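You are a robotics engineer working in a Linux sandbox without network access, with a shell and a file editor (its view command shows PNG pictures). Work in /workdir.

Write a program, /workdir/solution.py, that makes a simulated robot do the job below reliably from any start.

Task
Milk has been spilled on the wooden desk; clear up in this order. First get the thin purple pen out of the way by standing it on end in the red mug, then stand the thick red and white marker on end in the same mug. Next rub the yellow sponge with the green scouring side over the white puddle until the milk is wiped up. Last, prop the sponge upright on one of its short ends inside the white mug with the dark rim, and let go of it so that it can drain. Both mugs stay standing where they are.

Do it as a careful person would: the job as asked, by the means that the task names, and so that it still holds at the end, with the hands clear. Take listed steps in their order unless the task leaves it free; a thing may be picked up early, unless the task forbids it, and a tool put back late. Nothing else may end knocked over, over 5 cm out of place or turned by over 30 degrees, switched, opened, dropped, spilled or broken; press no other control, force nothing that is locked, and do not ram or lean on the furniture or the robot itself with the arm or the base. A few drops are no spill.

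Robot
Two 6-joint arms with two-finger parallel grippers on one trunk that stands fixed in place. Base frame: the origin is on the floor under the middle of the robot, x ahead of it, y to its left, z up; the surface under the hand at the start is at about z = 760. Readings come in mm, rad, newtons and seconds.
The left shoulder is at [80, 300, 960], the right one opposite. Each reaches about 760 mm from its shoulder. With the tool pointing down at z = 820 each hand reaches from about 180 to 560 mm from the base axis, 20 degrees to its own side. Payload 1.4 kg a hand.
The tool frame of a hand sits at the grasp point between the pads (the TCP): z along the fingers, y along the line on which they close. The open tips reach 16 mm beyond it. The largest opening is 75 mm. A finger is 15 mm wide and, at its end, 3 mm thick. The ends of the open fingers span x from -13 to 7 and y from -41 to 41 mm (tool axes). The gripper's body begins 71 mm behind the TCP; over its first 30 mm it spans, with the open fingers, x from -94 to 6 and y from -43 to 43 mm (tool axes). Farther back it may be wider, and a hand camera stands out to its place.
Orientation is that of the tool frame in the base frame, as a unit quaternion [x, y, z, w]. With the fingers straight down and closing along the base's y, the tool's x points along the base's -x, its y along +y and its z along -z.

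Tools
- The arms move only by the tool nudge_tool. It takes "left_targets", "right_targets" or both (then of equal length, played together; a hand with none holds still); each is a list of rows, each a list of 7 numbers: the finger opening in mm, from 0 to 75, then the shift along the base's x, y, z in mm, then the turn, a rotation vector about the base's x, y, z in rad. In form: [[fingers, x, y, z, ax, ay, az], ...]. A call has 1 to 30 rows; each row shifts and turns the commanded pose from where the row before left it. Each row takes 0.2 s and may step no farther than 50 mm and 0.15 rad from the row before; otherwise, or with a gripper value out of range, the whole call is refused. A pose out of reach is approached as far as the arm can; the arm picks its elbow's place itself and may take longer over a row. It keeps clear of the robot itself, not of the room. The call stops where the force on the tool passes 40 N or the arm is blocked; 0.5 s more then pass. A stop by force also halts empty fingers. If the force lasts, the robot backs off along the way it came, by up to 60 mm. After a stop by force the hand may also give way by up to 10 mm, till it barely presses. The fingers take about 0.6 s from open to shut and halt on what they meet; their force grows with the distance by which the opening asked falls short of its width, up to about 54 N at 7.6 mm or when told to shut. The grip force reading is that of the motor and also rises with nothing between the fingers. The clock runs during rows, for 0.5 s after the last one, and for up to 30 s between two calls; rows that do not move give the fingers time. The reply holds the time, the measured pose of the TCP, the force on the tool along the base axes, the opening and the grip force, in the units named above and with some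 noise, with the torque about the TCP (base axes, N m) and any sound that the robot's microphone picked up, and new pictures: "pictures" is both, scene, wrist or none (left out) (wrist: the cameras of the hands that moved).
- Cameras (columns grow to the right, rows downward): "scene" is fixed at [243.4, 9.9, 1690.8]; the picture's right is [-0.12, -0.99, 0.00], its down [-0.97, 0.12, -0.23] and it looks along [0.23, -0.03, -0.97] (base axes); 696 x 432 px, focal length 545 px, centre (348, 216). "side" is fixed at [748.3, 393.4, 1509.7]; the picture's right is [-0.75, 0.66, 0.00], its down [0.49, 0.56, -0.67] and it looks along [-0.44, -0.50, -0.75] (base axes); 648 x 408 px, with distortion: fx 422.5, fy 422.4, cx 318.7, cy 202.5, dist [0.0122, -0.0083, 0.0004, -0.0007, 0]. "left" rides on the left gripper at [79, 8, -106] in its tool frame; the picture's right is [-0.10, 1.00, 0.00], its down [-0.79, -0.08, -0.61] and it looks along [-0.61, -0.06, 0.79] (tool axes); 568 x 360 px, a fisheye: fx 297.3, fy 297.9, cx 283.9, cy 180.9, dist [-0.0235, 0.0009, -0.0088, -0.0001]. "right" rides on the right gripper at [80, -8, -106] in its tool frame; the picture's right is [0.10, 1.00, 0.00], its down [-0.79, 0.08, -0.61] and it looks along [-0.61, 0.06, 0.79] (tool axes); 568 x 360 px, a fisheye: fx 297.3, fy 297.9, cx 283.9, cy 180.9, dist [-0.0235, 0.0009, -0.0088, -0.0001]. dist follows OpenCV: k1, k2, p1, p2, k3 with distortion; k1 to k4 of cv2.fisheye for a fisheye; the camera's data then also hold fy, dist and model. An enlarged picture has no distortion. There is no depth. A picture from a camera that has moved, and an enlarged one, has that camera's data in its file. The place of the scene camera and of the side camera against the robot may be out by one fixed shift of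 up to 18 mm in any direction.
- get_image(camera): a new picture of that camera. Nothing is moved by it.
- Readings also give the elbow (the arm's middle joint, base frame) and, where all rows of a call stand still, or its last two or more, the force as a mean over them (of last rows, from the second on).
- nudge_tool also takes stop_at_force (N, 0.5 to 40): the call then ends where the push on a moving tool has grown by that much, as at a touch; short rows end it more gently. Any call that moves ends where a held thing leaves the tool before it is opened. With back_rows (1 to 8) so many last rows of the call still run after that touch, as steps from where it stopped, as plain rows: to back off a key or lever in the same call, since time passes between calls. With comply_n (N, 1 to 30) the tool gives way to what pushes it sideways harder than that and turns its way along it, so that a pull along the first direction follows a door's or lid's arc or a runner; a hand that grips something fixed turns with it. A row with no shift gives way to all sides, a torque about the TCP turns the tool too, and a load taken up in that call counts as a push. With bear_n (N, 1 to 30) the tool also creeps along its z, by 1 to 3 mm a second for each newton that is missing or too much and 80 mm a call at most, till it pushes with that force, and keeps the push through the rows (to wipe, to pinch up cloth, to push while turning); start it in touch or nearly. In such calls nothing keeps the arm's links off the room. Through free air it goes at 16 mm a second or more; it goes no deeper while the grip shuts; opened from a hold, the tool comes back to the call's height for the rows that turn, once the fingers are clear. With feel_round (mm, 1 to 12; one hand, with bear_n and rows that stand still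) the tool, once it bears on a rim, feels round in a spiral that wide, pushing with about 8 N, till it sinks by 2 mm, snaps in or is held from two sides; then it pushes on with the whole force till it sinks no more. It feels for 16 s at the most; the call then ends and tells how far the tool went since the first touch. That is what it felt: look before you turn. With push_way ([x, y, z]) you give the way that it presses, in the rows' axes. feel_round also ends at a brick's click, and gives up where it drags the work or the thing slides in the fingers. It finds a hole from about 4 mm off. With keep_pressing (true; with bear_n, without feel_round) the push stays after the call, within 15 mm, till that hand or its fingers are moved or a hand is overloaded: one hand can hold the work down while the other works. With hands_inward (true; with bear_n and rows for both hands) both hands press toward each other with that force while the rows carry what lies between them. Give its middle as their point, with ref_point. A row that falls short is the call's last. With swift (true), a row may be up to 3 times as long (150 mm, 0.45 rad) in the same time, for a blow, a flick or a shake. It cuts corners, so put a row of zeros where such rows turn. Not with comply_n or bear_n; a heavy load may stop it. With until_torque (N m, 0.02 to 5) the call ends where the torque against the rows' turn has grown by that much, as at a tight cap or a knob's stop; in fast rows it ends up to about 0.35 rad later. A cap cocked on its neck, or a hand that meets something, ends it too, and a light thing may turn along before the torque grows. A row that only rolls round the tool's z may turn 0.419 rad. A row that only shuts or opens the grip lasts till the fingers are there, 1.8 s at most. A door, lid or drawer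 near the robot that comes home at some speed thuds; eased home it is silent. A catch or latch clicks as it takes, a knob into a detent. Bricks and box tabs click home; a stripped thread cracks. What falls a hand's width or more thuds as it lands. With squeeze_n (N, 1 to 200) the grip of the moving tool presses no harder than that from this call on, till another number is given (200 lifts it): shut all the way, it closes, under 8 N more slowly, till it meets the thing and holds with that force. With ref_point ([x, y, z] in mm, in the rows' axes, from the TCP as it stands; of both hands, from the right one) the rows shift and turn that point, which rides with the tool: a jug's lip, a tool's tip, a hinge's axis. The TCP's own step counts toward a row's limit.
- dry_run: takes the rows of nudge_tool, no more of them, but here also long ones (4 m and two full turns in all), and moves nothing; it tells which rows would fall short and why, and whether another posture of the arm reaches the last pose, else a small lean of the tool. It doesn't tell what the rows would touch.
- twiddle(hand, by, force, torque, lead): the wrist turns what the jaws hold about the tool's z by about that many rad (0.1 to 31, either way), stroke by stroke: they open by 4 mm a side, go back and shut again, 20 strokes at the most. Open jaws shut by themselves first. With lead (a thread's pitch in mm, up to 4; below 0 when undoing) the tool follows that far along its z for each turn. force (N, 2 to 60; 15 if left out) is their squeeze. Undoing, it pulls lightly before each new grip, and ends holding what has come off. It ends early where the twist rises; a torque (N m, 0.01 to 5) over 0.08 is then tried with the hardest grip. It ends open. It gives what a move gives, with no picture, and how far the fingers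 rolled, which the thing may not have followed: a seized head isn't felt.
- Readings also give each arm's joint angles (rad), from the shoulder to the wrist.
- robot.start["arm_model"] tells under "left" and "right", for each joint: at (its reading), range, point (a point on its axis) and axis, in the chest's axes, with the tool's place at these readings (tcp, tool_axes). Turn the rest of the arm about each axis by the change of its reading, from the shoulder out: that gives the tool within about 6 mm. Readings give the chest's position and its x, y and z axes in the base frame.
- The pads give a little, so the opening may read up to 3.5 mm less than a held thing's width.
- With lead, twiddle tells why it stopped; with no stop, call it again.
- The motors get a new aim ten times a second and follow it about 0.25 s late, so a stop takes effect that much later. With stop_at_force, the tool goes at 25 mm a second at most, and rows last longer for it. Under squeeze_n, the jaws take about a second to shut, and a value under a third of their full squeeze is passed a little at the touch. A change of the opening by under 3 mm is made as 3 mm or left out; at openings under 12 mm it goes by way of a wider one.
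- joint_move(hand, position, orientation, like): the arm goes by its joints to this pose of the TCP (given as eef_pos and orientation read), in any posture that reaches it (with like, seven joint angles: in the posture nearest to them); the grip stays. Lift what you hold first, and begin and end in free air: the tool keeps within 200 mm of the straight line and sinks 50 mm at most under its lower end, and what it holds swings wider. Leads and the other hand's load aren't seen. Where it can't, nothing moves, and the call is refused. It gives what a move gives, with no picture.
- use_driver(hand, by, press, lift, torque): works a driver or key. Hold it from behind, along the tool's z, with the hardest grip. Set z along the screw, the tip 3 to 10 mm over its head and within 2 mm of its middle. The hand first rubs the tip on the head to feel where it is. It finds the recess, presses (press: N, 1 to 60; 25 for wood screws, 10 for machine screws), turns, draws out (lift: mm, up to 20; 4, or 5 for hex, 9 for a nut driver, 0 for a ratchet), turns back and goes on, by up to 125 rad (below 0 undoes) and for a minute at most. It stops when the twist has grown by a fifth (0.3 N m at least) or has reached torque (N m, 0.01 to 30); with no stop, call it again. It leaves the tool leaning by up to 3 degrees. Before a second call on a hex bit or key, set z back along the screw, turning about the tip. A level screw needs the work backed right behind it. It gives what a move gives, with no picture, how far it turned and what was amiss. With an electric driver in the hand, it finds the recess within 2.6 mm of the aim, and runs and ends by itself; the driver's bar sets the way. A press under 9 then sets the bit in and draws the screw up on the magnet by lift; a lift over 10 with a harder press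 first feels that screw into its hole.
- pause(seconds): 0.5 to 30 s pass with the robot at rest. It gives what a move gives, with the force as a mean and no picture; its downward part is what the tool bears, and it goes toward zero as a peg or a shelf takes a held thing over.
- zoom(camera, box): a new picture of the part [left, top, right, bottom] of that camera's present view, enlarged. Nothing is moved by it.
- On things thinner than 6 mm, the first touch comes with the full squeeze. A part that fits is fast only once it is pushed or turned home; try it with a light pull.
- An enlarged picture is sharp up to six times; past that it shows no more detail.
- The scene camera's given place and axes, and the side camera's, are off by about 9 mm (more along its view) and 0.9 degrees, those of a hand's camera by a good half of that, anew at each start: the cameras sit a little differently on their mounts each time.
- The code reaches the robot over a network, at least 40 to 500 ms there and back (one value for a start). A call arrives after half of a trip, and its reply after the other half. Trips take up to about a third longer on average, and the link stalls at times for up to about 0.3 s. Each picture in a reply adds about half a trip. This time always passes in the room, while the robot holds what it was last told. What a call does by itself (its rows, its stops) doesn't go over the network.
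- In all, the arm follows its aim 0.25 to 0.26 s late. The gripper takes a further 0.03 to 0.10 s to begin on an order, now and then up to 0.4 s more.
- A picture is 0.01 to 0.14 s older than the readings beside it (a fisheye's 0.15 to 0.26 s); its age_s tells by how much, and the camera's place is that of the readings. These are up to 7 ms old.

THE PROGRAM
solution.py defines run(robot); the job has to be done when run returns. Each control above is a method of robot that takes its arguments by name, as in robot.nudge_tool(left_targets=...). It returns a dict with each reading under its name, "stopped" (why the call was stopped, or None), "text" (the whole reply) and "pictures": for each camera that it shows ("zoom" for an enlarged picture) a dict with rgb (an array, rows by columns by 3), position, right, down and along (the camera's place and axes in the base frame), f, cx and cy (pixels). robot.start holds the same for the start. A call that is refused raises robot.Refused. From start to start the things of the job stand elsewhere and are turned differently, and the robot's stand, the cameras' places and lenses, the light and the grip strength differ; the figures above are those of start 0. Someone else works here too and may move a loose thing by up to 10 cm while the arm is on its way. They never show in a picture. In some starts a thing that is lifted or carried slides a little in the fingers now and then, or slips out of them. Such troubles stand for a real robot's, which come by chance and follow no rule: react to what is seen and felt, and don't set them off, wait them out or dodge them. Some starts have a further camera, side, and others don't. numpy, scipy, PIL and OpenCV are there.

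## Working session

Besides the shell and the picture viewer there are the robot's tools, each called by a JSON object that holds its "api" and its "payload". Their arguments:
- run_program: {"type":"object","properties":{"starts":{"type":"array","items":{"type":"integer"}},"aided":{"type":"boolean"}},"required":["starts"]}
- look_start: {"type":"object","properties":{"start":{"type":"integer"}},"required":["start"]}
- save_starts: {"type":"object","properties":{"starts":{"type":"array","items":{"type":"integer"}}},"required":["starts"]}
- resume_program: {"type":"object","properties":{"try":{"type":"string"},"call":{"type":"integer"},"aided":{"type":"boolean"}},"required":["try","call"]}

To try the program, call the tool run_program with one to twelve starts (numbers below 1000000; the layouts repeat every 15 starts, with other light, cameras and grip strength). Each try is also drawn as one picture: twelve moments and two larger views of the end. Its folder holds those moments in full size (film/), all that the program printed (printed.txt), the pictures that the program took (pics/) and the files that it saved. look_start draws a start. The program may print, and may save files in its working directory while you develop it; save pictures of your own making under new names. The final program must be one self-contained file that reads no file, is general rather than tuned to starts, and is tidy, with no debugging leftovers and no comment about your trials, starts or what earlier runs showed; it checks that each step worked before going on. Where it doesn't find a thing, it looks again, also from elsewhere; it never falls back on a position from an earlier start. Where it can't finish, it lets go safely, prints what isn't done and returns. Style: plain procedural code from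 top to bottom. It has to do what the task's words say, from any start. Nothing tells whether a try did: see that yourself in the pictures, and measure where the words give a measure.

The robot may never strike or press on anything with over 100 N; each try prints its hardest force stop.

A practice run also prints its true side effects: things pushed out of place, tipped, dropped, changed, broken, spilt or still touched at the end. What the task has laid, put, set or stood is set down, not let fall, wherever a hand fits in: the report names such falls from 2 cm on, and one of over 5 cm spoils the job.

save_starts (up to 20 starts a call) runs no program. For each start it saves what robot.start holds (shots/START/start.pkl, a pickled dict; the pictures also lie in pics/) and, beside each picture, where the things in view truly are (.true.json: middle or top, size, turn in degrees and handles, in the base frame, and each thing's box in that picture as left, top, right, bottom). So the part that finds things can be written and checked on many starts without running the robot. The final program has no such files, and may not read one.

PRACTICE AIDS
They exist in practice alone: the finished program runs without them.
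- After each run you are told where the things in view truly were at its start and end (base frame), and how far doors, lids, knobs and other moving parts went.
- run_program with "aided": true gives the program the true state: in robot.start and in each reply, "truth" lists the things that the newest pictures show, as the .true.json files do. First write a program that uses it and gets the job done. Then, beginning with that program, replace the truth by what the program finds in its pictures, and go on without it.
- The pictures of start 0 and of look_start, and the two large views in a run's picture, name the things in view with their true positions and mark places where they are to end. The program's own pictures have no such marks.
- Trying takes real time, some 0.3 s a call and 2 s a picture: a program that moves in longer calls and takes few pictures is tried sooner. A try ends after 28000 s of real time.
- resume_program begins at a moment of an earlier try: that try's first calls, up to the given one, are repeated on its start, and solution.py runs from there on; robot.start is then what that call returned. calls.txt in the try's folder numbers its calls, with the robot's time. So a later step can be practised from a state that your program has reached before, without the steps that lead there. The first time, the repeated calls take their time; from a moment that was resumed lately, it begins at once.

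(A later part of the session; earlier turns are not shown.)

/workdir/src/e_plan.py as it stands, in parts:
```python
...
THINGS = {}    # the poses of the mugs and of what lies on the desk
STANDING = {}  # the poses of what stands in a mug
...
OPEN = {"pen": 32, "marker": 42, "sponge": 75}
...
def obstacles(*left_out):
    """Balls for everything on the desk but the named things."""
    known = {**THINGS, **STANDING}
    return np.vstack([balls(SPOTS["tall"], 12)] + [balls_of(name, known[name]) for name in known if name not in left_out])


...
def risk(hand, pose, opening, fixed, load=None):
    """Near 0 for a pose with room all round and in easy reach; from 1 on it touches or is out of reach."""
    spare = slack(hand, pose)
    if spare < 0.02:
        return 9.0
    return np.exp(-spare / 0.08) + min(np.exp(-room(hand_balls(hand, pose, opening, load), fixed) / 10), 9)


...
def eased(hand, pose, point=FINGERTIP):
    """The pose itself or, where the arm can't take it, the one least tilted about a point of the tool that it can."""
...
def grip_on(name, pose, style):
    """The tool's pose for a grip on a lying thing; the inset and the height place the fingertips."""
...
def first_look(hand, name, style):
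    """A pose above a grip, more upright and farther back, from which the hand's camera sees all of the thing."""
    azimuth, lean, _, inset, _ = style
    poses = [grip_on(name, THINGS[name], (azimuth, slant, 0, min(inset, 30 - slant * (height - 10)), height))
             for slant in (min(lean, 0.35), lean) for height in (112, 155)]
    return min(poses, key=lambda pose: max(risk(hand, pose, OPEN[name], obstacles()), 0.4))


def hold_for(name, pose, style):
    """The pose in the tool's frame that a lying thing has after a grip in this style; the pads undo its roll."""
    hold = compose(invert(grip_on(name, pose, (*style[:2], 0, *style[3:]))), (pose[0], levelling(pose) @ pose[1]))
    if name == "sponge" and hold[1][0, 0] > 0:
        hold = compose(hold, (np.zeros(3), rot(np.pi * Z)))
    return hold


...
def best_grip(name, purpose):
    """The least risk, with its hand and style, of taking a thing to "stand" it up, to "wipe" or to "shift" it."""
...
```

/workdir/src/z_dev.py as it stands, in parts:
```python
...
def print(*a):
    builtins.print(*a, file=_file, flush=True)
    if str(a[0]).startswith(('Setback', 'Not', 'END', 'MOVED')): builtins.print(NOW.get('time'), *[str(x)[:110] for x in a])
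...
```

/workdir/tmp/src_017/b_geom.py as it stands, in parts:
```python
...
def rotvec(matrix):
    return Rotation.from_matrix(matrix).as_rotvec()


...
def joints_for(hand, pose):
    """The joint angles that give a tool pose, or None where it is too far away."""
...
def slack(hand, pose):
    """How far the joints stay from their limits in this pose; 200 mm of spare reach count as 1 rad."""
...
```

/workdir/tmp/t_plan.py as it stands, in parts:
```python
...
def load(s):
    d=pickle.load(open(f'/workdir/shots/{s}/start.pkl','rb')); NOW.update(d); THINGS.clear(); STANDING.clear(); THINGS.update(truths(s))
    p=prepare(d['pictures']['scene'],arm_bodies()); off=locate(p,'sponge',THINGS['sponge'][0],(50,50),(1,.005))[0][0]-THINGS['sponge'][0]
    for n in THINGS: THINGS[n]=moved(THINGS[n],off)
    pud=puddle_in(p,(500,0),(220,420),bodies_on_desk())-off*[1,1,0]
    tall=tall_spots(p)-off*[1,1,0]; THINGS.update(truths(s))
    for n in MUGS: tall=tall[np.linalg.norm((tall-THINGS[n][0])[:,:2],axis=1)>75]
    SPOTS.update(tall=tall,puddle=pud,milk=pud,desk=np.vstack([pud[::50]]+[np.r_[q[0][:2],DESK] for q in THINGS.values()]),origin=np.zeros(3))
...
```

```bash
cd /workdir; cat src/f_motion.py src/h_job.py
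```

```text
# ---------------------------------------------------------------- moving

NOW = {}      # the latest readings
AIM = {}      # each hand's commanded pose, which the soft arm trails
OPENING = {}  # each hand's commanded opening


def tool(hand):
    axes = Rotation.from_quat(NOW[hand + "_orientation"]).as_matrix()
    return np.array(NOW[hand + "_eef_pos"], float), LEVEL[hand] @ axes


def holds(hand):
    return NOW[hand + "_grip_force"] > 1.5 and NOW[hand + "_opening"] > 4


def rows_for(hand, path):
    return [[float(OPENING[hand]), *(b[0] - a[0]).tolist(), *(rotvec(b[1] @ a[1].T) @ LEVEL[hand]).tolist()]
            for a, b in zip(path, path[1:])]


def line_path(start, goal, step):
    shift, turn = goal[0] - start[0], rotvec(goal[1] @ start[1].T)
    count = int(max(np.linalg.norm(shift) / step, np.linalg.norm(turn) / (step / 300))) + 1
    return [(start[0] + share * shift, rot(share * turn) @ start[1]) for share in np.linspace(0, 1, count + 1)]


def joint_path(hand, first, last):
    """The tool's path while the joints turn evenly from the first angles to the last."""
    for count in range(1, 99):
        path = [arm_chain(hand, q)[1] for q in np.linspace(first, last, count + 1)]
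        rows = np.array(rows_for(hand, path))
        if np.linalg.norm(rows[:, 1:4], axis=1).max() < 42 and np.linalg.norm(rows[:, 4:], axis=1).max() < 0.145:
            return path


def follow(robot, hand, path, opening=None, **options):
    """Sends the hand along a path that begins at its commanded pose, and lets it come to rest.

    Foam that gives in the grip can stop a call as if it had been lost; while it is held, the hand goes on.
    """
    OPENING[hand] = OPENING[hand] if opening is None else opening
    path, stops = path + path[-1:], 0
    while len(path) > 1:
        NOW.update(robot.nudge_tool(**{hand + "_targets": rows_for(hand, path[:31])}, **options))
        if not NOW["stopped"]:
            AIM[hand], path = path[:31][-1], path[30:]
            continue
        AIM[hand], stops = tool(hand), stops + 1
        row = re.search(r"row (\d+)", NOW["stopped"])
        if not row or "held thing left" not in NOW["stopped"] or not holds(hand) or stops > 12:
            raise Setback(f"the {hand} hand was stopped: {NOW['stopped']}")
        row = min(int(row[1]), len(path) - 1)
        if row == len(path) - 1 and stops > 1:
            break
        path = line_path(AIM[hand], path[row], 30) + path[row + 1:]


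def set_fingers(robot, hand, opening):
    follow(robot, hand, [AIM[hand]], opening, squeeze_n=25)


def glide(robot, hand, goal, step=30.0, point=FINGERTIP):
    follow(robot, hand, line_path(AIM[hand], eased(hand, goal, point), step))


def steer(robot, hand, goal, step=20.0, point=FINGERTIP):
    """Brings a point of the tool to where it lies in the goal pose, allowing for the lag of the soft arm.

    The hand always comes from above, so that the friction in its joints makes it lag alike each time.
    """
    now = placed(AIM[hand], point)
    goal = moved(goal, np.clip(now - placed(tool(hand), point), -12, 12))
    path = [AIM[hand]]
    for height in (0,) if placed(goal, point)[2] < now[2] - 10 else (28, 28, 0):
        path += line_path(path[-1], eased(hand, moved(goal, height * Z), point), step)[1:]
    follow(robot, hand, path)


def touch_down(robot, hand, press):
    """Lowers the hand in short steps until it sinks no farther, and leaves its command this far beyond the touch."""
    pressed = 0.0
    for _ in range(8):
        before = tool(hand)[0][2]
        glide(robot, hand, moved(AIM[hand], -6 * Z))
        sunk = before - tool(hand)[0][2]
        pressed = pressed + 6 - sunk if sunk < 4.5 else 0.0
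        if sunk < 3 and pressed > 5:
            return glide(robot, hand, moved(AIM[hand], (pressed - press) * Z))
    raise Setback("the desk is not where it was seen")


def sink(robot, hand, shift, point):
    """Lowers the hand by a shift, in steps, and tells whether the way was free; where it is held up, it eases off."""
    aim, usual = AIM[hand], max(tool(hand)[0][2] - AIM[hand][0][2], 4)
    for share in np.linspace(0, 1, int(abs(shift[2]) / 16) + 2)[1:]:
        glide(robot, hand, moved(aim, share * shift), 12, point)
        short = tool(hand)[0][2] - AIM[hand][0][2] - usual
        if short > 10:
            glide(robot, hand, moved(AIM[hand], short * Z), 12, point)
            return False
    return True


def travel(robot, hand, goal, opening=None):
    """Moves by the joints to a pose in free air, with the shoulder raised as far as the things below need."""
    first, last = joints_for(hand, eased(hand, AIM[hand])), joints_for(hand, eased(hand, goal))
    fixed, load, paths = obstacles(), HELD.get(hand), []
    for raised in (0, 0.08, 0.16, 0.25, 0.35, 0.5):
        corners = [first, first - raised * np.eye(6)[1], last - raised * np.eye(6)[1], last]
        legs = [joint_path(hand, a, b) for a, b in zip(corners, corners[1:])]
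        bodies = [hand_balls(hand, pose, OPENING[hand], load) for pose in legs[1]]
        clear = min(min(room(body, fixed) - 30, (body[:, 2] - body[:, 3]).min() - DESK - 85) for body in bodies)
        paths.append((min(clear, 0), -raised, legs[0][1:] + legs[1][1:] + legs[2][1:] if raised else legs[1][1:]))
        if clear >= 0:
            break
    path = max(paths, key=lambda option: option[:2])[2]
    follow(robot, hand, line_path(AIM[hand], path[0], 44) + path[1:], opening)
    if np.linalg.norm(tool(hand)[0] - AIM[hand][0]) > 30:
        AIM[hand] = tool(hand)
        raise Setback(f"the {hand} hand has not arrived")


def rise(robot, hand, height):
    """Lifts the hand straight up until its tool point is at least this far above the desk."""
    if AIM[hand][0][2] < DESK + height:
        glide(robot, hand, moved(AIM[hand], (DESK + height - AIM[hand][0][2]) * Z))


def park(robot, hand):
    """Draws the empty hand back from the desk, out of the fixed cameras' view."""
    goal = np.array([290.0, 350 * SIDE[hand], DESK + 200]), attitude(0.2 * SIDE[hand], 0)
    if np.linalg.norm(AIM[hand][0] - goal[0]) > 1:
        rise(robot, hand, 120)
        travel(robot, hand, goal, 75)


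# ---------------------------------------------------------------- the steps of the job

def look_at_thing(robot, hand, name, span, leeway, tilt_doubt):
    found = track(hand_picture(robot, hand), hand, name, span, leeway, tilt_doubt)
    if found != "there":
        raise Setback(f"the {name} is {found}")


def miss_of(hand, goal):
    """The way from the hand to a goal: forward, sideways and up."""
    return (goal[0] - tool(hand)[0]) @ rot(bearing(np.cross(goal[1][:, 1], Z)) * Z)


def come_over(robot, hand, name, style, heights, tolerance):
    """Steers the hand to these heights over its grip, looking at each, until it is in line at the last."""
    for height in heights:
        steer(robot, hand, moved(grip_on(name, THINGS[name], style), height * Z))
        if np.linalg.norm(tool(hand)[0] - AIM[hand][0]) > 19:
            raise Setback(f"the hand is held up on its way to the {name}")
        look_at_thing(robot, hand, name, 30, 25, 0.05)
        forward, sideways, up = miss_of(hand, grip_on(name, THINGS[name], style))
        if -up < heights[-1] + 12 and abs(sideways) < tolerance and abs(forward) < 5:
            break


def straddle_rod(robot, hand, name, style):
    """Sets the open fingers on the desk on both sides of a rod; a rolled hand sinks further as they close in."""
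    come_over(robot, hand, name, style, (58, 24, 24), 4)
    raised = abs(style[2]) * (OPEN[name] - WIDTH[name]) / 2
    steer(robot, hand, moved(grip_on(name, THINGS[name], style), (7 + raised) * Z), 12)
    touch_down(robot, hand, 2)
    if raised:
        set_fingers(robot, hand, WIDTH[name] + 7)
        glide(robot, hand, moved(AIM[hand], -raised * Z))


def straddle_sponge(robot, hand, style):
    """Brings the open fingers down on both sides of the sponge, which leaves them little room."""
    come_over(robot, hand, "sponge", style, (68,), 2)
    for _ in range(3):
        come_over(robot, hand, "sponge", style, (38, 38, 38, 38), 1.5)
        for height in (17, 0):
            steer(robot, hand, moved(grip_on("sponge", THINGS["sponge"], style), height * Z), 12)
            look_at_thing(robot, hand, "sponge", 0, 12, 0.01)
            _, sideways, up = miss_of(hand, grip_on("sponge", THINGS["sponge"], style))
            if abs(sideways) > 6.5:
                break
            if -up < 7:
                return
        glide(robot, hand, moved(AIM[hand], 45 * Z))
    raise Setback("the fingers don't come down beside the sponge")


def pick_up(robot, name, hand, style):
    """Comes down on a lying thing in stages, looking at each, takes it and lifts it."""
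    FAILED.append((name, hand, style[0]))
    travel(robot, hand, first_look(hand, name, style), OPEN[name])
    look_at_thing(robot, hand, name, 70, 45, 0.06)
    body = hand_balls(hand, grip_on(name, THINGS[name], style), OPEN[name])
    needed = min(room(body, obstacles(name)) - 4, 25)
    check_neighbours(robot, name, hand_picture(robot, hand))
    if room(body, obstacles(name)) < needed:
        raise Setback(f"there is no room for the hand at the {name}")
    grip = grip_on(name, THINGS[name], style)
    glide(robot, hand, moved(grip, (placed(AIM[hand], FINGERTIP) - placed(grip, FINGERTIP)) * Z))
    if name in RODS:
        straddle_rod(robot, hand, name, style)
    else:
        straddle_sponge(robot, hand, style)
    HELD[hand] = name, hold_for(name, THINGS.pop(name), style)
    set_fingers(robot, hand, 0 if name in RODS else 48 if style[3] < 25 else 42)
    if not holds(hand) or name in RODS and abs(NOW[hand + "_opening"] - WIDTH[name]) > 6:
        let_go(robot, hand)
        raise Setback(f"the fingers have missed the {name}")
    rise(robot, hand, 110)
    look_at_load(robot, hand, seen_before=False)
    FAILED.pop()


def let_go(robot, hand):
    """Opens the fingers and draws them away, from the sponge along their length, so that no tip catches in it."""
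    name, hold = HELD[hand]
    set_fingers(robot, hand, OPEN[name])
    del HELD[hand]
    start, left = AIM[hand], compose(tool(hand), hold)
    way = Z if name in RODS else -start[1][:, 2]
    for shake in (0, 8, 14):
        if shake:
            glide(robot, hand, start, 18)
            follow(robot, hand, [moved(start, shake * side * start[1][:, 1]) for side in (0, 1, -1, 1, -1, 0)])
        glide(robot, hand, moved(start, 10 * Z + 70 * way), 18)
        picture = hand_picture(robot, hand)
        if name in RODS or not hangs_on_finger(picture, hand, left):
            break
    return picture


def lay_down(robot, hand):
    """Lays the held thing on a free spot of the desk and takes the hand off it."""
    travel(robot, hand, moved(best_rest(hand, *HELD[hand]), 85 * Z))
    look_at_load(robot, hand)
    steer(robot, hand, moved(best_rest(hand, *HELD[hand]), 8 * Z))
    touch_down(robot, hand, 2)
    let_go(robot, hand)


def plan_placing(hand):
    name, hold = HELD[hand]
    danger, placing = best_placing(hand, name, hold)
    if danger > 2 or release_height(hand, name, hold, placing) > MUG_FLOOR + 25 - HEIGHT[HOME[name]]:
        raise Setback(f"the {name} can't be stood up from this grip")
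    return placing


def come_to_mug(robot, hand):
    """Brings the held thing upright to just over its mug's opening; gives the placing."""
    name = HELD[hand][0]
    mug_name = HOME[name]
    for _ in range(4):
        first = plan_placing(hand)
        travel(robot, hand, lookout_pose(hand, *HELD[hand], first))
        found = track(look_at_load(robot, hand), hand, mug_name, 130, 45, 0.08)
        if found == "unseen":
            raise Setback(f"the {mug_name} is unseen")
        check_neighbours(robot, mug_name, look_at_load(robot, hand))
        placing = plan_placing(hand)
        if np.cos(placing[0] - first[0]) < 0.85:
            placing = first
        for stage, height in enumerate((50, 14, 10, 10, 10, 10)):
            foot = foot_of(*HELD[hand])[0]
            goal = pose_at_mug(*HELD[hand], placing, height)
            miss = np.linalg.norm((placed(goal, foot) - placed(tool(hand), foot))[:2])
            if found == "moved":
                break
            if stage > 1 and miss < (4 if name in RODS else 2.5) or stage == 5 and miss < 6:
                return placing
            steer(robot, hand, goal, 20, foot)
            found = track(look_at_load(robot, hand), hand, mug_name, 110, 25, 0.01)
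        if stage > 1:
            glide(robot, hand, moved(AIM[hand], 40 * placing[1]))
    raise Setback(f"the {name} doesn't come to lie over the {mug_name}")


def stand_in_mug(robot, hand):
    """Lowers the held thing into its mug, lets go of it there and looks whether it stands."""
    name = HELD[hand][0]
    mug_name = HOME[name]
    placing, free = come_to_mug(robot, hand), True
    FAILED.append((mug_name, hand, placing[0]))
    for stage in range(3):
        foot = foot_of(*HELD[hand])[0]
        now = placed(tool(hand), foot)
        heights = now[2] - THINGS[mug_name][0][2], release_height(hand, *HELD[hand], placing) if stage else -18
        on_course, target = (placed(pose_at_mug(*HELD[hand], placing, height), foot) for height in heights)
        if stage == 2 and (target[2] > now[2] - 3 or not free):
            break
        free = sink(robot, hand, target - on_course + np.clip(on_course - now, -3, 3), foot)
        blocked = not free and placed(tool(hand), foot)[2] > target[2] + (15 if stage else 0)
        found = track(look_at_load(robot, hand), hand, mug_name, 30, 18, 0.01)
        off = np.linalg.norm((placed(tool(hand), foot_of(*HELD[hand])[0]) - THINGS[mug_name][0])[:2])
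        if blocked or found == "moved" or off > 38:
            raise Setback(f"the {name} has not gone into the {mug_name}")
    FAILED.pop()
    picture = let_go(robot, hand)
    track(picture, hand, mug_name, 30, 25, 0.01)
    mug = THINGS[mug_name]
    STANDING[name], shown = standing_rod(picture, name, mug) if name in RODS else standing_sponge(picture, mug)
    if name in RODS and shown > 0.45:
        SEEN_IN_MUG[name] = moved(STANDING[name], -mug[0])


def wipe(robot, hand):
    """Sets the held sponge on the milk and rubs it round in loops, as wide as the neighbours allow.

    Where the sponge clings to the desk and lags behind the hand's command, the hand presses less.
    """
    _, aside, yaw = best_stroke(hand, *HELD[hand])
    travel(robot, hand, moved(resting_pose(*HELD[hand], SPOTS["milk"].mean(0) + aside, yaw), 85 * Z))
    check_neighbours(robot, "sponge", look_at_load(robot, hand))
    middle, fixed = resting_pose(*HELD[hand], SPOTS["milk"].mean(0) + aside, yaw), obstacles()
    margin = min(room(hand_balls(hand, middle, OPENING[hand], HELD[hand]), fixed) / 2, 12)
    if margin < 0:
        raise Setback("there is no room for the hand at the milk")
    steer(robot, hand, moved(middle, 8 * Z))
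    touch_down(robot, hand, 7)
    level = AIM[hand][0][2] - middle[0][2]
    for count, widest in enumerate((15, 25, 35, 42, 42, 42, 42, 42, 42, 30, 0)):
        path, before = [AIM[hand]], tool(hand)[0]
        for angle in yaw + np.pi * (count + 0.5 + np.arange(1, 9) / 8):
            for radius in np.linspace(widest, 0, 12):
                pose = moved(middle, radius * heading(angle))
                if slack(hand, pose) > 0.05 and room(hand_balls(hand, pose, OPENING[hand], HELD[hand]), fixed) > margin:
                    break
            path += line_path(path[-1], moved(pose, level * Z), 22)[1:]
        follow(robot, hand, path)
        lag = (np.linalg.norm(path[-1][0] - path[0][0]) - np.linalg.norm(tool(hand)[0] - before)) / 2
        level += np.clip((lag - 12) / 4, 0, 3)
    rise(robot, hand, 100)
    look_at_load(robot, hand)


def tip_over(robot, name):
    """Lays an upset sponge flat again with a sideways push of the open fingers."""
    danger, hand, style, way = best_push(name)
    if danger > TOO_RISKY:
        raise Setback(f"there is no way to the {name}")
    FAILED.append((name, hand, style[0]))
    travel(robot, hand, moved(grip_on(name, THINGS[name], style), 100 * Z), 75)
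    look_at_thing(robot, hand, name, 70, 45, 0.06)
    come_over(robot, hand, name, style, (50, 50), 8)
    steer(robot, hand, grip_on(name, THINGS[name], style))
    glide(robot, hand, moved(AIM[hand], PUSH * way), 10)
    rise(robot, hand, 160)
    FAILED.pop()


def attempt(robot, name):
    """One try at the next step with this thing; one that lies badly for that step is first laid elsewhere."""
    purpose = "wipe" if name == "sponge" and len(SPOTS["milk"]) else "stand"
    danger, hand, style = best_grip(name, purpose)
    if danger > 0.7 + 0.5 * SHIFTED.count(name):
        other = best_grip(name, "shift")
        if other[0] < danger - 0.2:
            purpose, (danger, hand, style) = "shift", other
            SHIFTED.append(name)
    if danger > TOO_RISKY:
        raise Setback(f"there is no way to take the {name}")
    pick_up(robot, name, hand, style)
    if purpose == "wipe":
        wipe(robot, hand)
    if purpose == "stand":
        stand_in_mug(robot, hand)
    else:
        lay_down(robot, hand)


def recover(robot):
    """After a setback: lifts the hands out of harm's way and lays down what they still hold."""
    for hand in SIDE:
        for _ in range(3):
            try:
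                if hand in HELD and holds(hand):
                    lowest = balls_of(HELD[hand][0], compose(tool(hand), HELD[hand][1]))[:, 2].min()
                    glide(robot, hand, moved(AIM[hand], max(DESK + 130 - lowest, 0) * Z))
                    lay_down(robot, hand)
                HELD.pop(hand, None)
                park(robot, hand)
                break
            except Setback as setback:
                print("Setback:", setback)


def get_ready(robot):
    """Parks the hands and finds where their cameras sit."""
    NOW.update(robot.start)
    SPOTS.update({kind: np.zeros((0, 3)) for kind in ("tall", "puddle", "milk", "desk")}, origin=np.zeros(3))
    for hand in SIDE:
        AIM[hand], OPENING[hand] = tool(hand), 75
    for hand in SIDE:
        park(robot, hand)
        NOW.update(robot.get_image(camera=hand))
        pictures = [robot.start["pictures"][hand], NOW["pictures"][hand]]
        CAMERA_SHIFT[hand] = camera_shift(pictures, tool(hand), NOW[hand + "_opening"])


def left_to_do():
    """The steps that are not done, in their order, each with the thing that it needs."""
    steps = [("stand the pen in the red mug", "pen", "pen" in STANDING),
             ("stand the marker in the red mug", "marker", "marker" in STANDING),
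             ("wipe up the milk", "sponge", len(SPOTS["puddle"]) and not len(SPOTS["milk"])),
             ("stand the sponge in the white mug", "sponge", "sponge" in STANDING)]
    return [(words, name) for words, name, done in steps if not done]


def run(robot):
    get_ready(robot)
    tries = []
    for _ in range(33):
        try:
            survey(robot)
            if tries and tries[-1] == "wipe up the milk":
                look_at_milk(robot)
            steps = left_to_do()
            if not steps or tries.count(steps[0][0]) >= 8:
                break
            words, name = steps[0]
            tries.append(words)
            upset = [known for known in THINGS if known in UPSET]
            if name == "sponge" and upset:
                tip_over(robot, upset[0])
            elif name in THINGS and HOME[name] in THINGS and (words != "wipe up the milk" or len(SPOTS["milk"])):
                attempt(robot, name)
            else:
                print("Not all that is needed can be found.")
                break
        except Setback as setback:
            print("Setback:", setback)
            recover(robot)
    for words, _ in left_to_do():
        print("Not done:", words)
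```

```bash
cd /workdir; cat src/g_look.py src/z_dev.py; cat tmp/t21.py
```

```text
# ---------------------------------------------------------------- looking

CAMERA_SHIFT = {}  # each hand camera's offset from its given place
SEEN_IN_MUG = {}   # the rods that a hand's camera saw standing after they were let go: their poses from the mug

DESK_MIDDLE = np.array([510.0, 0, DESK])
DESK_SPAN = (200, 450)
FIXED_DOUBTS = (1, 0.005)


def arm_bodies():
    bodies = []
    for hand in SIDE:
        links, pose = arm_chain(hand, np.delete(NOW[hand + "_joint angles"], 2))
        bodies += [np.vstack([box(a - 45, a + 45), box(b - 45, b + 45)]) for a, b in zip(links, links[1:])]
        bodies += [placed(pose, piece + 12 * np.sign(piece - piece.mean(0))) for piece in hand_pieces(75)]
    return bodies


def fixed_picture(robot, camera, centre, span):
    """An enlarged picture, from a fixed camera, of the desk around a place."""
    view = robot.start["pictures"][camera]
    size = view["rgb"].shape[1::-1]
    reach = np.array([*span, 30])
    pixels = project(view, box(centre - reach, centre + reach))
    low = np.clip(pixels.min(0), 0, np.subtract(size, 60))
    high = np.clip(pixels.max(0), low + 60, size)
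    reply = robot.zoom(camera=camera, box=[int(value) for value in (*low, *high)])
    return prepare(reply["pictures"]["zoom"], arm_bodies())


def hand_picture(robot, hand):
    NOW.update(robot.get_image(camera=hand))
    picture, pose = NOW["pictures"][hand], tool(hand)
    picture = {**picture, **{axis: LEVEL[hand] @ picture[axis] for axis in ("right", "down", "along")}}
    picture["position"] = pose[0] + LEVEL[hand] @ (picture["position"] - pose[0]) + pose[1] @ CAMERA_SHIFT[hand]
    pieces = finger_pieces(NOW[hand + "_opening"]) + [box((-94, -43, -80), (6, 43, -64))]
    return prepare(picture, [placed(pose, piece) for piece in pieces])


def desk_views(robot):
    """Pictures of the desk, first from the fixed cameras, then from the hands; each with its doubts."""
    for camera in ("scene", "side"):
        if camera in robot.start["pictures"]:
            yield fixed_picture(robot, camera, DESK_MIDDLE + 30 * Z, DESK_SPAN), FIXED_DOUBTS
    for hand, side in SIDE.items():
        for x, y, azimuth in ((430, 250, 0), (450, 250, -1.3), (410, 90, -0.6)):
            travel(robot, hand, (np.array([x, y * side, DESK + 195]), attitude(azimuth * side, 0.05)))
            yield hand_picture(robot, hand), (8, 0.04)
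        park(robot, hand)


def bodies_on_desk():
    return [body for name, pose in THINGS.items() for body in body_of(name, pose)]


def look_into_mug(robot, mug_name):
    """Takes a close look at a mug for its handle and for what stands in it."""
    picture = fixed_picture(robot, "scene", THINGS[mug_name][0], (85, 85))
    mug, quality = locate(picture, mug_name, THINGS[mug_name][0], (30, 30), FIXED_DOUBTS, THINGS[mug_name])
    THINGS[mug_name] = mug = with_handle(picture, mug_name, mug if quality > 0.4 else THINGS[mug_name])
    for name in HOME:
        if HOME[name] == mug_name and name not in THINGS:
            pose, shown = standing_sponge(picture, mug) if name == "sponge" else standing_rod(picture, name, mug)
            if shown > (0.45 if name == "sponge" else 0.8):
                STANDING[name] = pose
            elif name in SEEN_IN_MUG:
                STANDING[name] = moved(SEEN_IN_MUG[name], mug[0])


def sponge_in(picture, doubts, flat_fit):
    """The name and pose under which the sponge shows on the desk: lying flat, or upset by a fall or a knock."""
    fits = {"sponge": flat_fit}
    for name in UPSET if flat_fit[1] < 0.75 else ():
        fits[name] = locate(picture, name, DESK_MIDDLE + HEIGHT[name] * Z, DESK_SPAN, doubts)
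    fits = {name: fit for name, fit in fits.items() if fit[1] > 0.58 and stands_out(picture, name, fit[0])}
    return {name: fits[name][0] for name in sorted(fits, key=lambda name: fits[name][1])[-1:]}


def survey(robot):
    """Parks the hands and finds everything anew; what one camera doesn't show is sought with the next."""
    for hand in SIDE:
        park(robot, hand)
    SPOTS.update({kind: points - SPOTS["origin"] for kind, points in SPOTS.items()})
    looked_into = set()
    THINGS.clear()
    STANDING.clear()
    for count, (picture, doubts) in enumerate(desk_views(robot)):
        sought = [name for name in (*HOME, *MUGS) if not any(known.startswith(name) for known in (*THINGS, *STANDING))]
        fits = {name: locate(picture, name, DESK_MIDDLE + HEIGHT[name] * Z, DESK_SPAN, doubts) for name in sought}
        for name, (pose, quality) in fits.items():
            if quality > (0.42 if name in MUGS else 0.75) and (name != "sponge" or stands_out(picture, name, pose)):
                THINGS[name] = pose
        if count == 0:
            SPOTS["tall"] = tall_spots(picture)
        for mug_name in set(MUGS) & set(THINGS) - looked_into:
            look_into_mug(robot, mug_name)
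            looked_into.add(mug_name)
        for name in set(fits) - {*THINGS, *STANDING, *MUGS}:
            if name == "sponge":
                THINGS.update(sponge_in(picture, doubts, fits[name]))
            elif fits[name][1] > 0.5:
                THINGS[name] = fits[name][0]
        if not len(SPOTS["puddle"]):
            puddle = puddle_in(picture, (500, 0), (220, 420), bodies_on_desk())
            if puddle is not None:
                SPOTS["puddle"] = SPOTS["milk"] = puddle
        if len(THINGS) + len(STANDING) == len(HOME) + len(MUGS) and len(SPOTS["puddle"]):
            break
    for hand in SIDE:
        park(robot, hand)
    places = [np.r_[pose[0][:2], DESK] for pose in THINGS.values()]
    SPOTS["desk"] = np.vstack([SPOTS["desk"], SPOTS["puddle"][::50], *places])
    for name in set(MUGS) & set(THINGS):
        SPOTS["tall"] = SPOTS["tall"][np.linalg.norm((SPOTS["tall"] - THINGS[name][0])[:, :2], axis=1) > 75]


def look_at_milk(robot):
    picture = fixed_picture(robot, "scene", SPOTS["puddle"].mean(0), (110, 110))
    SPOTS["milk"] = milk_left(picture, SPOTS["puddle"], bodies_on_desk())


def check_neighbours(robot, wanted, close_view=None):
    """Notes where someone has moved one of the other things; what the arm hides is sought in a hand's picture."""
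    picture = fixed_picture(robot, "scene", DESK_MIDDLE + 30 * Z, DESK_SPAN)
    for name in [name for name in THINGS if name != wanted]:
        view, before, least = picture, moved(THINGS[name], -SPOTS["origin"]), 6
        in_plain_view, sure = hidden_share(view, name, before) < 0.2, 0.55 if name in MUGS else 0.7
        if refine(view, name, before, before, [3, 3, 1, 0.01, 0.01, 0.05])[1] > 0.3:
            continue
        pose, quality = locate(view, name, before[0], (110, 110), FIXED_DOUBTS, before)
        if quality < sure and close_view:
            view, before, least = close_view, THINGS[name], 32
            pose, quality = locate(view, name, before[0], (110, 110), (8, 0.04), before)
        shift = (pose[0] - before[0]) * [1, 1, 0]
        if quality > sure and hidden_share(view, name, pose) < 0.45 and (np.linalg.norm(shift) > least or in_plain_view):
            shift_thing(name, shift)
            THINGS[name] = THINGS[name][0], with_handle(view, name, pose)[1] if name in MUGS else levelling(pose) @ pose[1]
        elif name in MUGS and in_plain_view and quality < 0.3:
            raise Setback(f"the {name} has been moved")


def shift_thing(name, shift):
    THINGS[name] = moved(THINGS[name], shift)
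    STANDING.update({other: moved(pose, shift) for other, pose in STANDING.items() if HOME[other] == name})


def track(picture, hand, name, span, leeway, tilt_doubt):
    """Finds a thing anew in a hand's picture. Tells whether it was "unseen", "there" or has "moved".

    The tilt that a mug or the sponge seems to have is the hand's own, and corrects its readings.
    A shift within the leeway is taken for the cameras' disagreement, and all known places follow it.
    """
    expected = THINGS[name]
    pose, quality = locate(picture, name, expected[0], (span, span), (8, tilt_doubt), expected)
    if quality < 0.45:
        return "unseen"
    turn, point = levelling(pose), AIM[hand][0]
    if name not in RODS and tilt_doubt > 0.01 and quality > 0.6 and np.linalg.norm(rotvec(turn @ LEVEL[hand])) < 0.2:
        LEVEL[hand], AIM[hand] = turn @ LEVEL[hand], (point, turn @ AIM[hand][1])
        pose = point + turn @ (pose[0] - point), turn @ pose[1]
    shift = pose[0] - expected[0]
    there = np.linalg.norm(shift[:2]) < leeway
    for other in THINGS if there else [name]:
        shift_thing(other, shift)
    if there:
        SPOTS.update({kind: points + shift for kind, points in SPOTS.items()})
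    if name not in MUGS:
        THINGS[name] = pose[0], levelling(pose) @ pose[1]
    return "there" if there else "moved"


def seat_in_fingers(picture, pose, name, hold, seen_before):
    """How a held thing sits in the fingers: as seen before while its near end stays put, else as it fits best."""
    shape = name if name in RODS else "pinched sponge" if hold[1][2, 2] < 0 else "pinched sponge, yellow up"
    points, normals, offsets, strength = edges(picture, shape, compose(pose, hold), 8)
    distance = np.linalg.norm(points - picture["position"], axis=1)
    near = (distance < distance.min(initial=200) + 15) & (np.abs(normals[:, 1]) > 0.5)
    if seen_before and near.sum() > 3 and np.mean((np.abs(offsets[near]) <= 1.5) & (strength[near] > 0.15)) > 0.6:
        return hold
    spread = [4, 1, 4, 0.02, 0.1, 0.02] if name in RODS else [4, 0.5, 4, 0.04, 0.1, 0.04]
    best = 0.0, hold
    for pitch, slide in [(0, 0), (0, -12), (0, 12)] + [(0.14 * step, 0) for step in (-5, -4, -3, -2, -1, 1, 2, 3)]:
        turn = rot(pitch * Y)
        start = compose(pose, compose((slide * hold[1][:, 0] + PINCH - turn @ PINCH, turn), hold))
        fit, quality = refine(picture, shape, start, start, spread, pose[1])
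        seat = compose(invert(pose), fit)
        change = np.linalg.norm(seat[0] - hold[0]) + 30 * np.linalg.norm(rotvec(seat[1] @ hold[1].T))
        score = quality * (len(edges(picture, shape, fit, 3)[0]) + 6) * np.exp(-change / 90)
        if quality > 0.35 and score > best[0]:
            best = score, seat
    return best[1]


def look_at_load(robot, hand, seen_before=True):
    """Checks that the hand still holds its load and sees how it sits; gives the picture with the load blanked."""
    picture, pose = hand_picture(robot, hand), tool(hand)
    name, hold = HELD[hand]
    if not holds(hand):
        raise Setback(f"the {name} is not in the fingers")
    HELD[hand] = name, seat_in_fingers(picture, pose, name, hold, seen_before)
    hiding = shadow(picture, body_of(name, compose(pose, HELD[hand][1])), 3)
    return {**picture, "hidden": np.maximum(picture["hidden"], hiding)}


def hangs_on_finger(picture, hand, left):
    """Whether the sponge has gone from the pose in which it was left, and shows right at an open fingertip."""
    pose, quality = refine(picture, "sponge", left, left, [8, 8, 8, 0.15, 0.15, 0.15])
    if quality > 0.55 and np.linalg.norm(pose[0] - left[0]) < 25:
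        return False
    inside = NOW[hand + "_opening"] / 2 - 3
    points = [placed(tool(hand), [[x, side * inside, z] for x, z in ((2, 12), (-4, 6), (-10, 0))]) for side in (-1, 1)]
    return sample(picture["foam"], project(picture, points)).mean(1).max() > 0.6




# ---------------------------------------------------------------- development log
import pickle, sys, time
np.set_printoptions(precision=1, suppress=True, linewidth=200)
LOG, MOVES = [], []
import builtins
_file = open('log.txt', 'w')
def print(*a):
    builtins.print(*a, file=_file, flush=True)
    if str(a[0]).startswith(('Setback', 'Not', 'END', 'MOVED')): builtins.print(NOW.get('time'), *[str(x)[:110] for x in a])
_run, _prepare, _locate, _look_at_load, _best_grip, _best_placing, _rod, _sponge, _handle, _milk, _survey = (
    run, prepare, locate, look_at_load, best_grip, best_placing, standing_rod, standing_sponge, with_handle, milk_left, survey)
def _where(depth=2):
    f, names = sys._getframe(depth), []
    while f and f.f_code.co_name != 'run':
        if f.f_code.co_name not in ('follow', 'call', 'attempt', '<lambda>'): names.append(f.f_code.co_name)
        f = f.f_back
    return '/'.join(names[::-1])
def prepare(picture, hiding=()):
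    LOG.append({'picture': {**picture, 'rgb': cv2.imencode('.png', picture['rgb'])[1]}, 'hiding': list(hiding), 'fits': [], 'where': _where(),
                'now': {k: v for k, v in NOW.items() if k not in ('pictures', 'text', 'arm_model')}, 'held': dict(HELD), 'level': dict(LEVEL), 'things': dict(THINGS), 'standing': dict(STANDING), 'spots': dict(SPOTS)})
    return _prepare(picture, hiding)
def _note(kind, name, pose, q):
    LOG[-1]['fits'].append((kind, name, pose, q)); print(f'      [{len(LOG)-1}] {kind} {name} q={q:.2f}', pose[0], 'x', pose[1][:, 0].round(2).tolist())
def locate(picture, name, *a):
    r = _locate(picture, name, *a); _note('locate', name, *r); return r
def standing_rod(picture, name, mug):
    r = _rod(picture, name, mug); _note('standing', name, *r); return r
def standing_sponge(picture, mug):
    r = _sponge(picture, mug); _note('standing', 'sponge', *r); return r
def with_handle(picture, name, pose):
    r = _handle(picture, name, pose); LOG[-1]['handle'] = r; print('      handle', name, round(np.degrees(bearing(r[1][:, 0])))); return r
def milk_left(picture, puddle, covering):
    r = _milk(picture, puddle, covering); LOG[-1]['milk'] = r; print('      milk left', len(r) * 2.25); return r
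def look_at_load(robot, hand, **k):
    r = _look_at_load(robot, hand, **k); name, hold = HELD[hand]; pose = compose(tool(hand), hold)
    shape = name if name in RODS else "pinched sponge" if hold[1][2, 2] < 0 else "pinched sponge, yellow up"
    q = refine({**r, 'hidden': _prepare({**r}, LOG[-1]['hiding'])['hidden']}, shape, pose, pose, [.1, .1, .1, .001, .001, .001])[1]
    LOG[-1]['fits'].append(('held', shape, pose, q)); foot, way = foot_of(name, hold)
    print(f'      [{len(LOG)-1}] held {name} q={q:.2f}', hold[0], 'foot', foot, 'pitch', round(np.degrees(np.arctan2(-way[0], way[2])), 1)); return r
def best_grip(name, by_end):
    t = time.process_time(); r = _best_grip(name, by_end)
    print('PLAN', name, by_end, round(r[0], 2), r[1], np.degrees(r[2][:3]), r[2][3:], 'cpu', round(time.process_time() - t, 1)); return r
def best_placing(hand, name, hold):
    r = _best_placing(hand, name, hold)
    if hand in HELD: print('SIDE', name, round(r[0], 2), r[1] and (round(np.degrees(r[1][0])), r[1][1].round(2).tolist(), r[1][2], 'release', release_height(hand, name, hold, r[1]) + HEIGHT[HOME[name]] - MUG_FLOOR))
    return r
_track, _hangs = track, hangs_on_finger
def track(picture, hand, name, span, leeway, tilt_doubt):
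    r = _track(picture, hand, name, span, leeway, tilt_doubt); print('      track', r, THINGS[name][0], 'level', np.degrees(LEVEL[hand][2, :2])); return r
def hangs_on_finger(*a):
    r = _hangs(*a); print('      hangs', r); return r
_check = check_neighbours
def check_neighbours(*a):
    before = dict(THINGS); _check(*a)
    for n in THINGS:
        if np.linalg.norm(THINGS[n][0] - before[n][0]) > 0: print('MOVED', n, THINGS[n][0] - before[n][0])
def survey(robot):
    _survey(robot); print('SURVEY', NOW['time'], 'lying', list(THINGS), 'standing', list(STANDING), 'puddle', len(SPOTS['puddle']) * 4, SPOTS['puddle'].mean(0) if len(SPOTS['puddle']) else None)
class _Robot:
    def __init__(self, robot): self.robot, self.start, self.Refused, self.count = robot, robot.start, robot.Refused, 0
    def __getattr__(self, name):
        def call(**k):
            r = getattr(self.robot, name)(**k); self.count += 1
            for h in SIDE:
                if h + '_targets' in k:
                    rows = np.array(k[h + '_targets']); path = sys._getframe(1).f_locals.get('path'); path = path[:31]; aim = path[-1]
                    t = np.array(r[h + '_eef_pos']), LEVEL[h] @ Rotation.from_quat(r[h + '_orientation']).as_matrix()
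                    MOVES.append((h, path, r[h + '_joint angles'], t, _where(), dict(HELD)))
                    print(f"{self.count} t={r['time']} {h[0]} {_where()} n={len(rows)}", t[0], 'lag', t[0] - aim[0], np.degrees(rotvec(t[1] @ aim[1].T)), 'F', r[h + '_contact_force'], 'o', r[h + '_opening'], r[h + '_grip_force'], r['stopped'] or '', [l for l in r['text'].split('\n') if 'sound' in l.lower() or 'short' in l.lower()] or '')
            if r.get('truth'): print('         truth', [(t['name'], t['centre'], t.get('tilt')) for t in r['truth'] if t['name'] in ('pen', 'marker pen', 'sponge', 'mug', 'enamel mug')])
            return r
        return call
def run(robot):
    wrapped = _Robot(robot)
    if 'scene' not in (robot.start.get('pictures') or {}):
        pics = {}
        for c in ('scene', 'side', 'left', 'right'):
            try: pics[c] = robot.get_image(camera=c)['pictures'][c]
            except robot.Refused: pass
        wrapped.start = {**robot.start, 'pictures': pics}
    try: _run(wrapped)
    finally: pickle.dump((LOG, MOVES), open('log.pkl', 'wb')); print('END')
from t_plan import *
for s in range(15):
    load(s); out=[]
    for n,pu in (('pen','stand'),('marker','stand'),('sponge','wipe')):
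        d,h,st=best_grip(n,pu); p=first_look(h,n,st)
        ends=placed(THINGS[n],[[-LENGTH[n]/2,0,0],[LENGTH[n]/2,0,0]]); sg=placed(invert(p),ends)-HAND_CAMERA
        out.append(f'{n} {d:.2f} {h[0]} {np.degrees(st[1:3]).round()} look lean {np.degrees(np.arccos(-p[1][2,2])):.0f} z {placed(p,FINGERTIP)[2]-760:.0f} risk {risk(h,p,OPEN[n],obstacles()):.2f} ang {np.sort(np.degrees(np.arctan2(-sg[:,0],sg[:,2])).round())}')
        if n=='pen': STANDING[n]=(THINGS['red mug'][0]-25*Z-15*X,np.c_[unit(Z-.4*X),X,Y])
        if n=='marker': STANDING[n]=(THINGS['red mug'][0]-20*Z,np.c_[Z,X,Y])
        del THINGS[n]
    print(s,' | '.join(out))
```

```bash
cd /workdir; python - <<'E'
p='src/e_plan.py'; s=open(p).read()
old=s[s.index("    azimuth, lean, _, inset, _ = style\n    poses = [grip_on"):s.index("def hold_for")]
new='''    azimuth, lean, roll, inset, _ = style
    poses = [grip_on(name, THINGS[name], (azimuth, slant, tilt, min(inset, 30 - slant * (height - 10)), height))
             for slant in (min(lean, 0.35), lean, 0.5, 0.7) for tilt in (0, roll) for height in (112, 155)]
    return min(poses, key=lambda pose: max(risk(hand, pose, OPEN[name], obstacles()), 0.4))


'''
open(p,'w').write(s.replace(old,new))
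E
bash tmp/build.sh; cd tmp; time python t21.py
```

```text
1586 solution.py
0 pen 0.18 l [40.  0.] look lean 20 z 112 risk 0.08 ang [11. 31.] | marker 0.31 l [26.  0.] look lean 20 z 112 risk 0.02 ang [11. 33.] | sponge 0.19 r [40.  0.] look lean 40 z 112 risk 0.00 ang [11. 22.]
1 pen 0.13 l [40.  0.] look lean 40 z 112 risk 0.01 ang [ 9. 23.] | marker 0.37 l [40.  0.] look lean 20 z 112 risk 0.00 ang [11. 33.] | sponge 0.21 r [ 14. -17.] look lean 22 z 112 risk 0.01 ang [13. 31.]
2 pen 0.12 r [40.  0.] look lean 20 z 112 risk 0.00 ang [11. 31.] | marker 0.41 l [34.  0.] look lean 20 z 112 risk 0.00 ang [11. 33.] | sponge 0.29 r [ 14. -11.] look lean 14 z 112 risk 0.20 ang [12. 30.]
3 pen 0.04 l [34.  0.] look lean 20 z 112 risk 0.02 ang [11. 31.] | marker 0.25 l [34.  0.] look lean 20 z 112 risk 0.00 ang [11. 33.] | sponge 0.04 r [29.  0.] look lean 20 z 112 risk 0.05 ang [12. 29.]
4 pen 0.09 l [40.  0.] look lean 20 z 112 risk 0.03 ang [11. 31.] | marker 0.42 l [34.  0.] look lean 20 z 112 risk 0.00 ang [11. 33.] | sponge 0.06 r [29.  0.] look lean 20 z 112 risk 0.06 ang [12. 29.]
5 pen 0.04 l [34.  0.] look lean 20 z 112 risk 0.00 ang [11. 31.] | marker 0.26 l [34.  0.] look lean 20 z 112 risk 0.03 ang [11. 33.] | sponge 0.03 r [29.  0.] look lean 20 z 112 risk 0.04 ang [12. 29.]
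6 pen 0.06 l [34.  0.] look lean 20 z 112 risk 0.22 ang [11. 31.] | marker 0.31 l [34.  0.] look lean 20 z 112 risk 0.00 ang [11. 33.] | sponge 0.05 r [29.  0.] look lean 20 z 112 risk 0.02 ang [12. 29.]
7 pen 0.16 l [40.  0.] look lean 20 z 112 risk 0.05 ang [11. 31.] | marker 0.34 l [34.  0.] look lean 20 z 112 risk 0.00 ang [11. 33.] | sponge 0.02 r [29.  0.] look lean 20 z 112 risk 0.02 ang [12. 29.]
8 pen 0.09 l [40.  0.] look lean 40 z 112 risk 0.01 ang [ 9. 23.] | marker 0.52 l [40.  0.] look lean 20 z 112 risk 0.00 ang [11. 33.] | sponge 0.15 r [ 14. -11.] look lean 14 z 112 risk 9.00 ang [12. 30.]
9 pen 0.12 l [40.  6.] look lean 20 z 112 risk 0.02 ang [11. 31.] | marker 0.27 l [34.  0.] look lean 20 z 112 risk 0.00 ang [11. 33.] | sponge 0.18 r [40.  0.] look lean 20 z 112 risk 0.05 ang [12. 29.]
10 pen 0.06 l [34.  0.] look lean 20 z 112 risk 0.01 ang [11. 31.] | marker 0.36 l [34.  0.] look lean 20 z 112 risk 0.01 ang [11. 33.] | sponge 0.27 r [14. -6.] look lean 15 z 112 risk 0.12 ang [12. 30.]
11 pen 0.06 l [34.  0.] look lean 20 z 112 risk 0.13 ang [11. 31.] | marker 0.30 l [40.  0.] look lean 20 z 112 risk 0.00 ang [11. 33.] | sponge 0.07 r [29.  0.] look lean 20 z 112 risk 0.04 ang [12. 29.]
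12 pen 0.04 l [34.  0.] look lean 20 z 112 risk 0.01 ang [11. 31.] | marker 0.25 l [34.  0.] look lean 20 z 112 risk 0.00 ang [11. 33.] | sponge 0.06 r [29.  0.] look lean 20 z 112 risk 0.05 ang [12. 29.]
13 pen 0.13 l [40.  0.] look lean 20 z 112 risk 0.16 ang [11. 31.] | marker 0.42 l [40.  0.] look lean 20 z 112 risk 0.02 ang [11. 33.] | sponge 0.08 r [40.  0.] look lean 40 z 112 risk 0.00 ang [11. 22.]
14 pen 0.05 l [40.  0.] look lean 20 z 112 risk 0.01 ang [11. 31.] | marker 0.31 l [34.  0.] look lean 20 z 112 risk 0.00 ang [11. 33.] | sponge 0.32 r [14. -6.] look lean 29 z 112 risk 0.50 ang [12. 26.]
real	0m37.595s
user	0m37.659s
sys	0m0.100s
```

```bash
cd /workdir/tmp; cat t_plan.py | head -40; cat > t22.py <<'E'
from t_plan import *
for s in (1,8,14):
    load(s)
    for n in ('pen','marker'):
        STANDING[n]=(THINGS['red mug'][0]-20*Z,np.c_[Z,X,Y]); del THINGS[n]
    n='sponge'; d,h,st=best_grip(n,'wipe'); print(s,d,h,np.degrees(st[:3]),st[3:],THINGS[n][0])
    azimuth, lean, roll, inset, _ = st
    for slant in (0,lean,.5,.7):
      for tilt in (0,roll,1.5*roll):
        for height in (8,68,112,155):
            p=grip_on(n,THINGS[n],(azimuth, slant, tilt, min(inset, 30 - slant * (height - 10)) if height>100 else inset, height)); q=joints_for(h,p)
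            print('  ',round(slant,2),round(tilt,2),height,round(slack(h,p),2),None if q is None else q.round(2)) if s==8 else None
    p=first_look(h,n,st); e=eased(h,p); print('eased by',np.degrees(rotvec(e[1]@p[1].T)))
E
python t22.py
```

```text
from lib import *
import time
def load(s):
    d=pickle.load(open(f'/workdir/shots/{s}/start.pkl','rb')); NOW.update(d); THINGS.clear(); STANDING.clear(); THINGS.update(truths(s))
    p=prepare(d['pictures']['scene'],arm_bodies()); off=locate(p,'sponge',THINGS['sponge'][0],(50,50),(1,.005))[0][0]-THINGS['sponge'][0]
    for n in THINGS: THINGS[n]=moved(THINGS[n],off)
    pud=puddle_in(p,(500,0),(220,420),bodies_on_desk())-off*[1,1,0]
    tall=tall_spots(p)-off*[1,1,0]; THINGS.update(truths(s))
    for n in MUGS: tall=tall[np.linalg.norm((tall-THINGS[n][0])[:,:2],axis=1)>75]
    SPOTS.update(tall=tall,puddle=pud,milk=pud,desk=np.vstack([pud[::50]]+[np.r_[q[0][:2],DESK] for q in THINGS.values()]),origin=np.zeros(3))
def f(r): return f'{r[0]:.2f} {r[1][0]} {np.degrees(r[2][:3]).round().tolist()}'
def lk(hand,n,h,p):
    a=lookout_pose(hand,n,h,p); b=pose_at_mug(n,h,p,50); s=placed(invert(a),THINGS[HOME[n]][0])-HAND_CAMERA
    return f'{np.linalg.norm(a[0]-b[0]):.0f}/{np.degrees(np.linalg.norm(rotvec(a[1]@b[1].T))):.0f}/a{np.degrees(np.arctan2(-s[0],s[2])):.0f}/s{slack(hand,a):.2f}/z{placed(a,foot_of(n,h)[0])[2]-THINGS[HOME[n]][0][2]:.0f}'
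def g(hand,n,h):
    d,p=best_placing(hand,n,h)
    return p,f'side {d:.2f} {np.degrees(p[0]):.0f} sl {np.hypot(*p[1][:2]):.2f} {p[2][:2]} rel {release_height(hand,n,h,p)+HEIGHT[HOME[n]]-5:.0f} look {lk(hand,n,h,p)}'
if __name__=='__main__':
  for s in range(15):
    load(s); out=[]; t=time.time()
    for n in ('pen','marker'):
        r=best_grip(n,True); h=hold_for(n,THINGS[n],r[2]); p,txt=g(r[1],n,h); out.append(f'{n} {f(r)} {txt}')
        P=compose(pose_at_mug(n,h,p,-88),h); foot=P[0]-65*p[1]; a=unit(THINGS['red mug'][0]+31*unit(p[1]*[1,1,0]+1e-9)-foot)
        STANDING[n]=(foot+65*a,np.c_[a,X,Y]); del THINGS[n]
    r=best_grip('sponge',False); h=hold_for('sponge',THINGS['sponge'],r[2]); st=best_stroke(r[1],'sponge',h); out.append(f'\n      wipe {f(r)} stroke {st[0]:.2f} {np.degrees(st[1]):.0f}')
    del THINGS['sponge']; AIM[r[1]]=resting_pose('sponge',h,SPOTS['milk'].mean(0),st[1]); rest=compose(best_rest(r[1],'sponge',h),h); THINGS['sponge']=rest
    r=best_grip('sponge',True); out.append(f'rest {rest[0][:2]} {f(r)} '+g(r[1],'sponge',hold_for('sponge',THINGS['sponge'],r[2]))[1])
    print(s,' | '.join(out),round(time.time()-t,1),flush=True)
1 0.208114641462536 right [ 86.1  14.3 -17.2] (40.0, 12.0) [ 556.  -150.   775.5]
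eased by [0. 0. 0.]
8 0.14934229536930144 right [112.9  14.3 -11.5] (40.0, 8) [ 581.  -144.   775.5]
   0 0 8 -1.0 None
   0 0 68 -1.0 None
   0 0 112 -1.0 None
   0 0 155 -1.0 None
   0 -0.2 8 0.2 [ 0.4  1.1  1.1  0.8  1.6 -1.6]
   0 -0.2 68 0.15 [ 0.4  1.   0.9  1.   1.6 -1.6]
   0 -0.2 112 0.08 [ 0.3  1.   0.8  1.2  1.6 -1.6]
   0 -0.2 155 0.0 [ 0.3  1.1  0.4  1.4  1.6 -1.6]
   0 -0.3 8 0.33 [ 0.4  0.9  1.3  0.6  1.6 -1.6]
   0 -0.3 68 0.27 [ 0.4  0.9  1.2  0.8  1.6 -1.6]
   0 -0.3 112 0.21 [ 0.3  0.8  1.1  0.9  1.6 -1.6]
   0 -0.3 155 0.13 [ 0.3  0.8  0.9  1.1  1.6 -1.6]
   0.25 0 8 -1.0 None
   0.25 0 68 -1.0 None
   0.25 0 112 -1.0 None
   0.25 0 155 -1.0 None
   0.25 -0.2 8 0.18 [ 0.3  1.1  1.   0.9  1.3 -1.7]
   0.25 -0.2 68 0.12 [ 0.3  1.   0.9  1.1  1.3 -1.7]
   0.25 -0.2 112 0.02 [ 0.2  1.1  0.5  1.4  1.3 -1.8]
   0.25 -0.2 155 -1.0 None
   0.25 -0.3 8 0.3 [ 0.3  0.9  1.2  0.7  1.3 -1.7]
   0.25 -0.3 68 0.25 [ 0.3  0.9  1.1  0.9  1.3 -1.7]
   0.25 -0.3 112 0.14 [ 0.2  0.9  0.9  1.1  1.3 -1.8]
   0.25 -0.3 155 0.05 [ 0.2  0.9  0.7  1.3  1.3 -1.8]
   0.5 0 8 -1.0 None
   0.5 0 68 -1.0 None
   0.5 0 112 -1.0 None
   0.5 0 155 -1.0 None
   0.5 -0.2 8 0.1 [ 0.2  1.2  0.8  1.1  1.  -1.8]
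   0.5 -0.2 68 0.05 [ 0.2  1.1  0.7  1.3  1.  -1.8]
   0.5 -0.2 112 -1.0 None
   0.5 -0.2 155 -1.0 None
   0.5 -0.3 8 0.23 [ 0.2  1.   1.1  0.8  1.  -1.8]
   0.5 -0.3 68 0.17 [ 0.2  1.   1.   1.   1.  -1.8]
   0.5 -0.3 112 0.0 [ 0.1  1.1  0.4  1.4  1.  -1.9]
   0.5 -0.3 155 -1.0 None
   0.7 0 8 -1.0 None
   0.7 0 68 -1.0 None
   0.7 0 112 -1.0 None
   0.7 0 155 -1.0 None
   0.7 -0.2 8 0.01 [ 0.1  1.4  0.5  1.4  0.8 -1.9]
   0.7 -0.2 68 -1.0 None
   0.7 -0.2 112 -1.0 None
   0.7 -0.2 155 -1.0 None
   0.7 -0.3 8 0.11 [ 0.1  1.2  0.9  1.1  0.8 -1.9]
   0.7 -0.3 68 0.08 [ 0.1  1.1  0.8  1.2  0.8 -1.9]
   0.7 -0.3 112 -1.0 None
   0.7 -0.3 155 -1.0 None
eased by [ -0. -12.   0.]
14 0.3237073442891938 right [103.5  14.3  -5.7] (40.0, 8) [540.  -76.  775.5]
eased by [0. 0. 0.]
```

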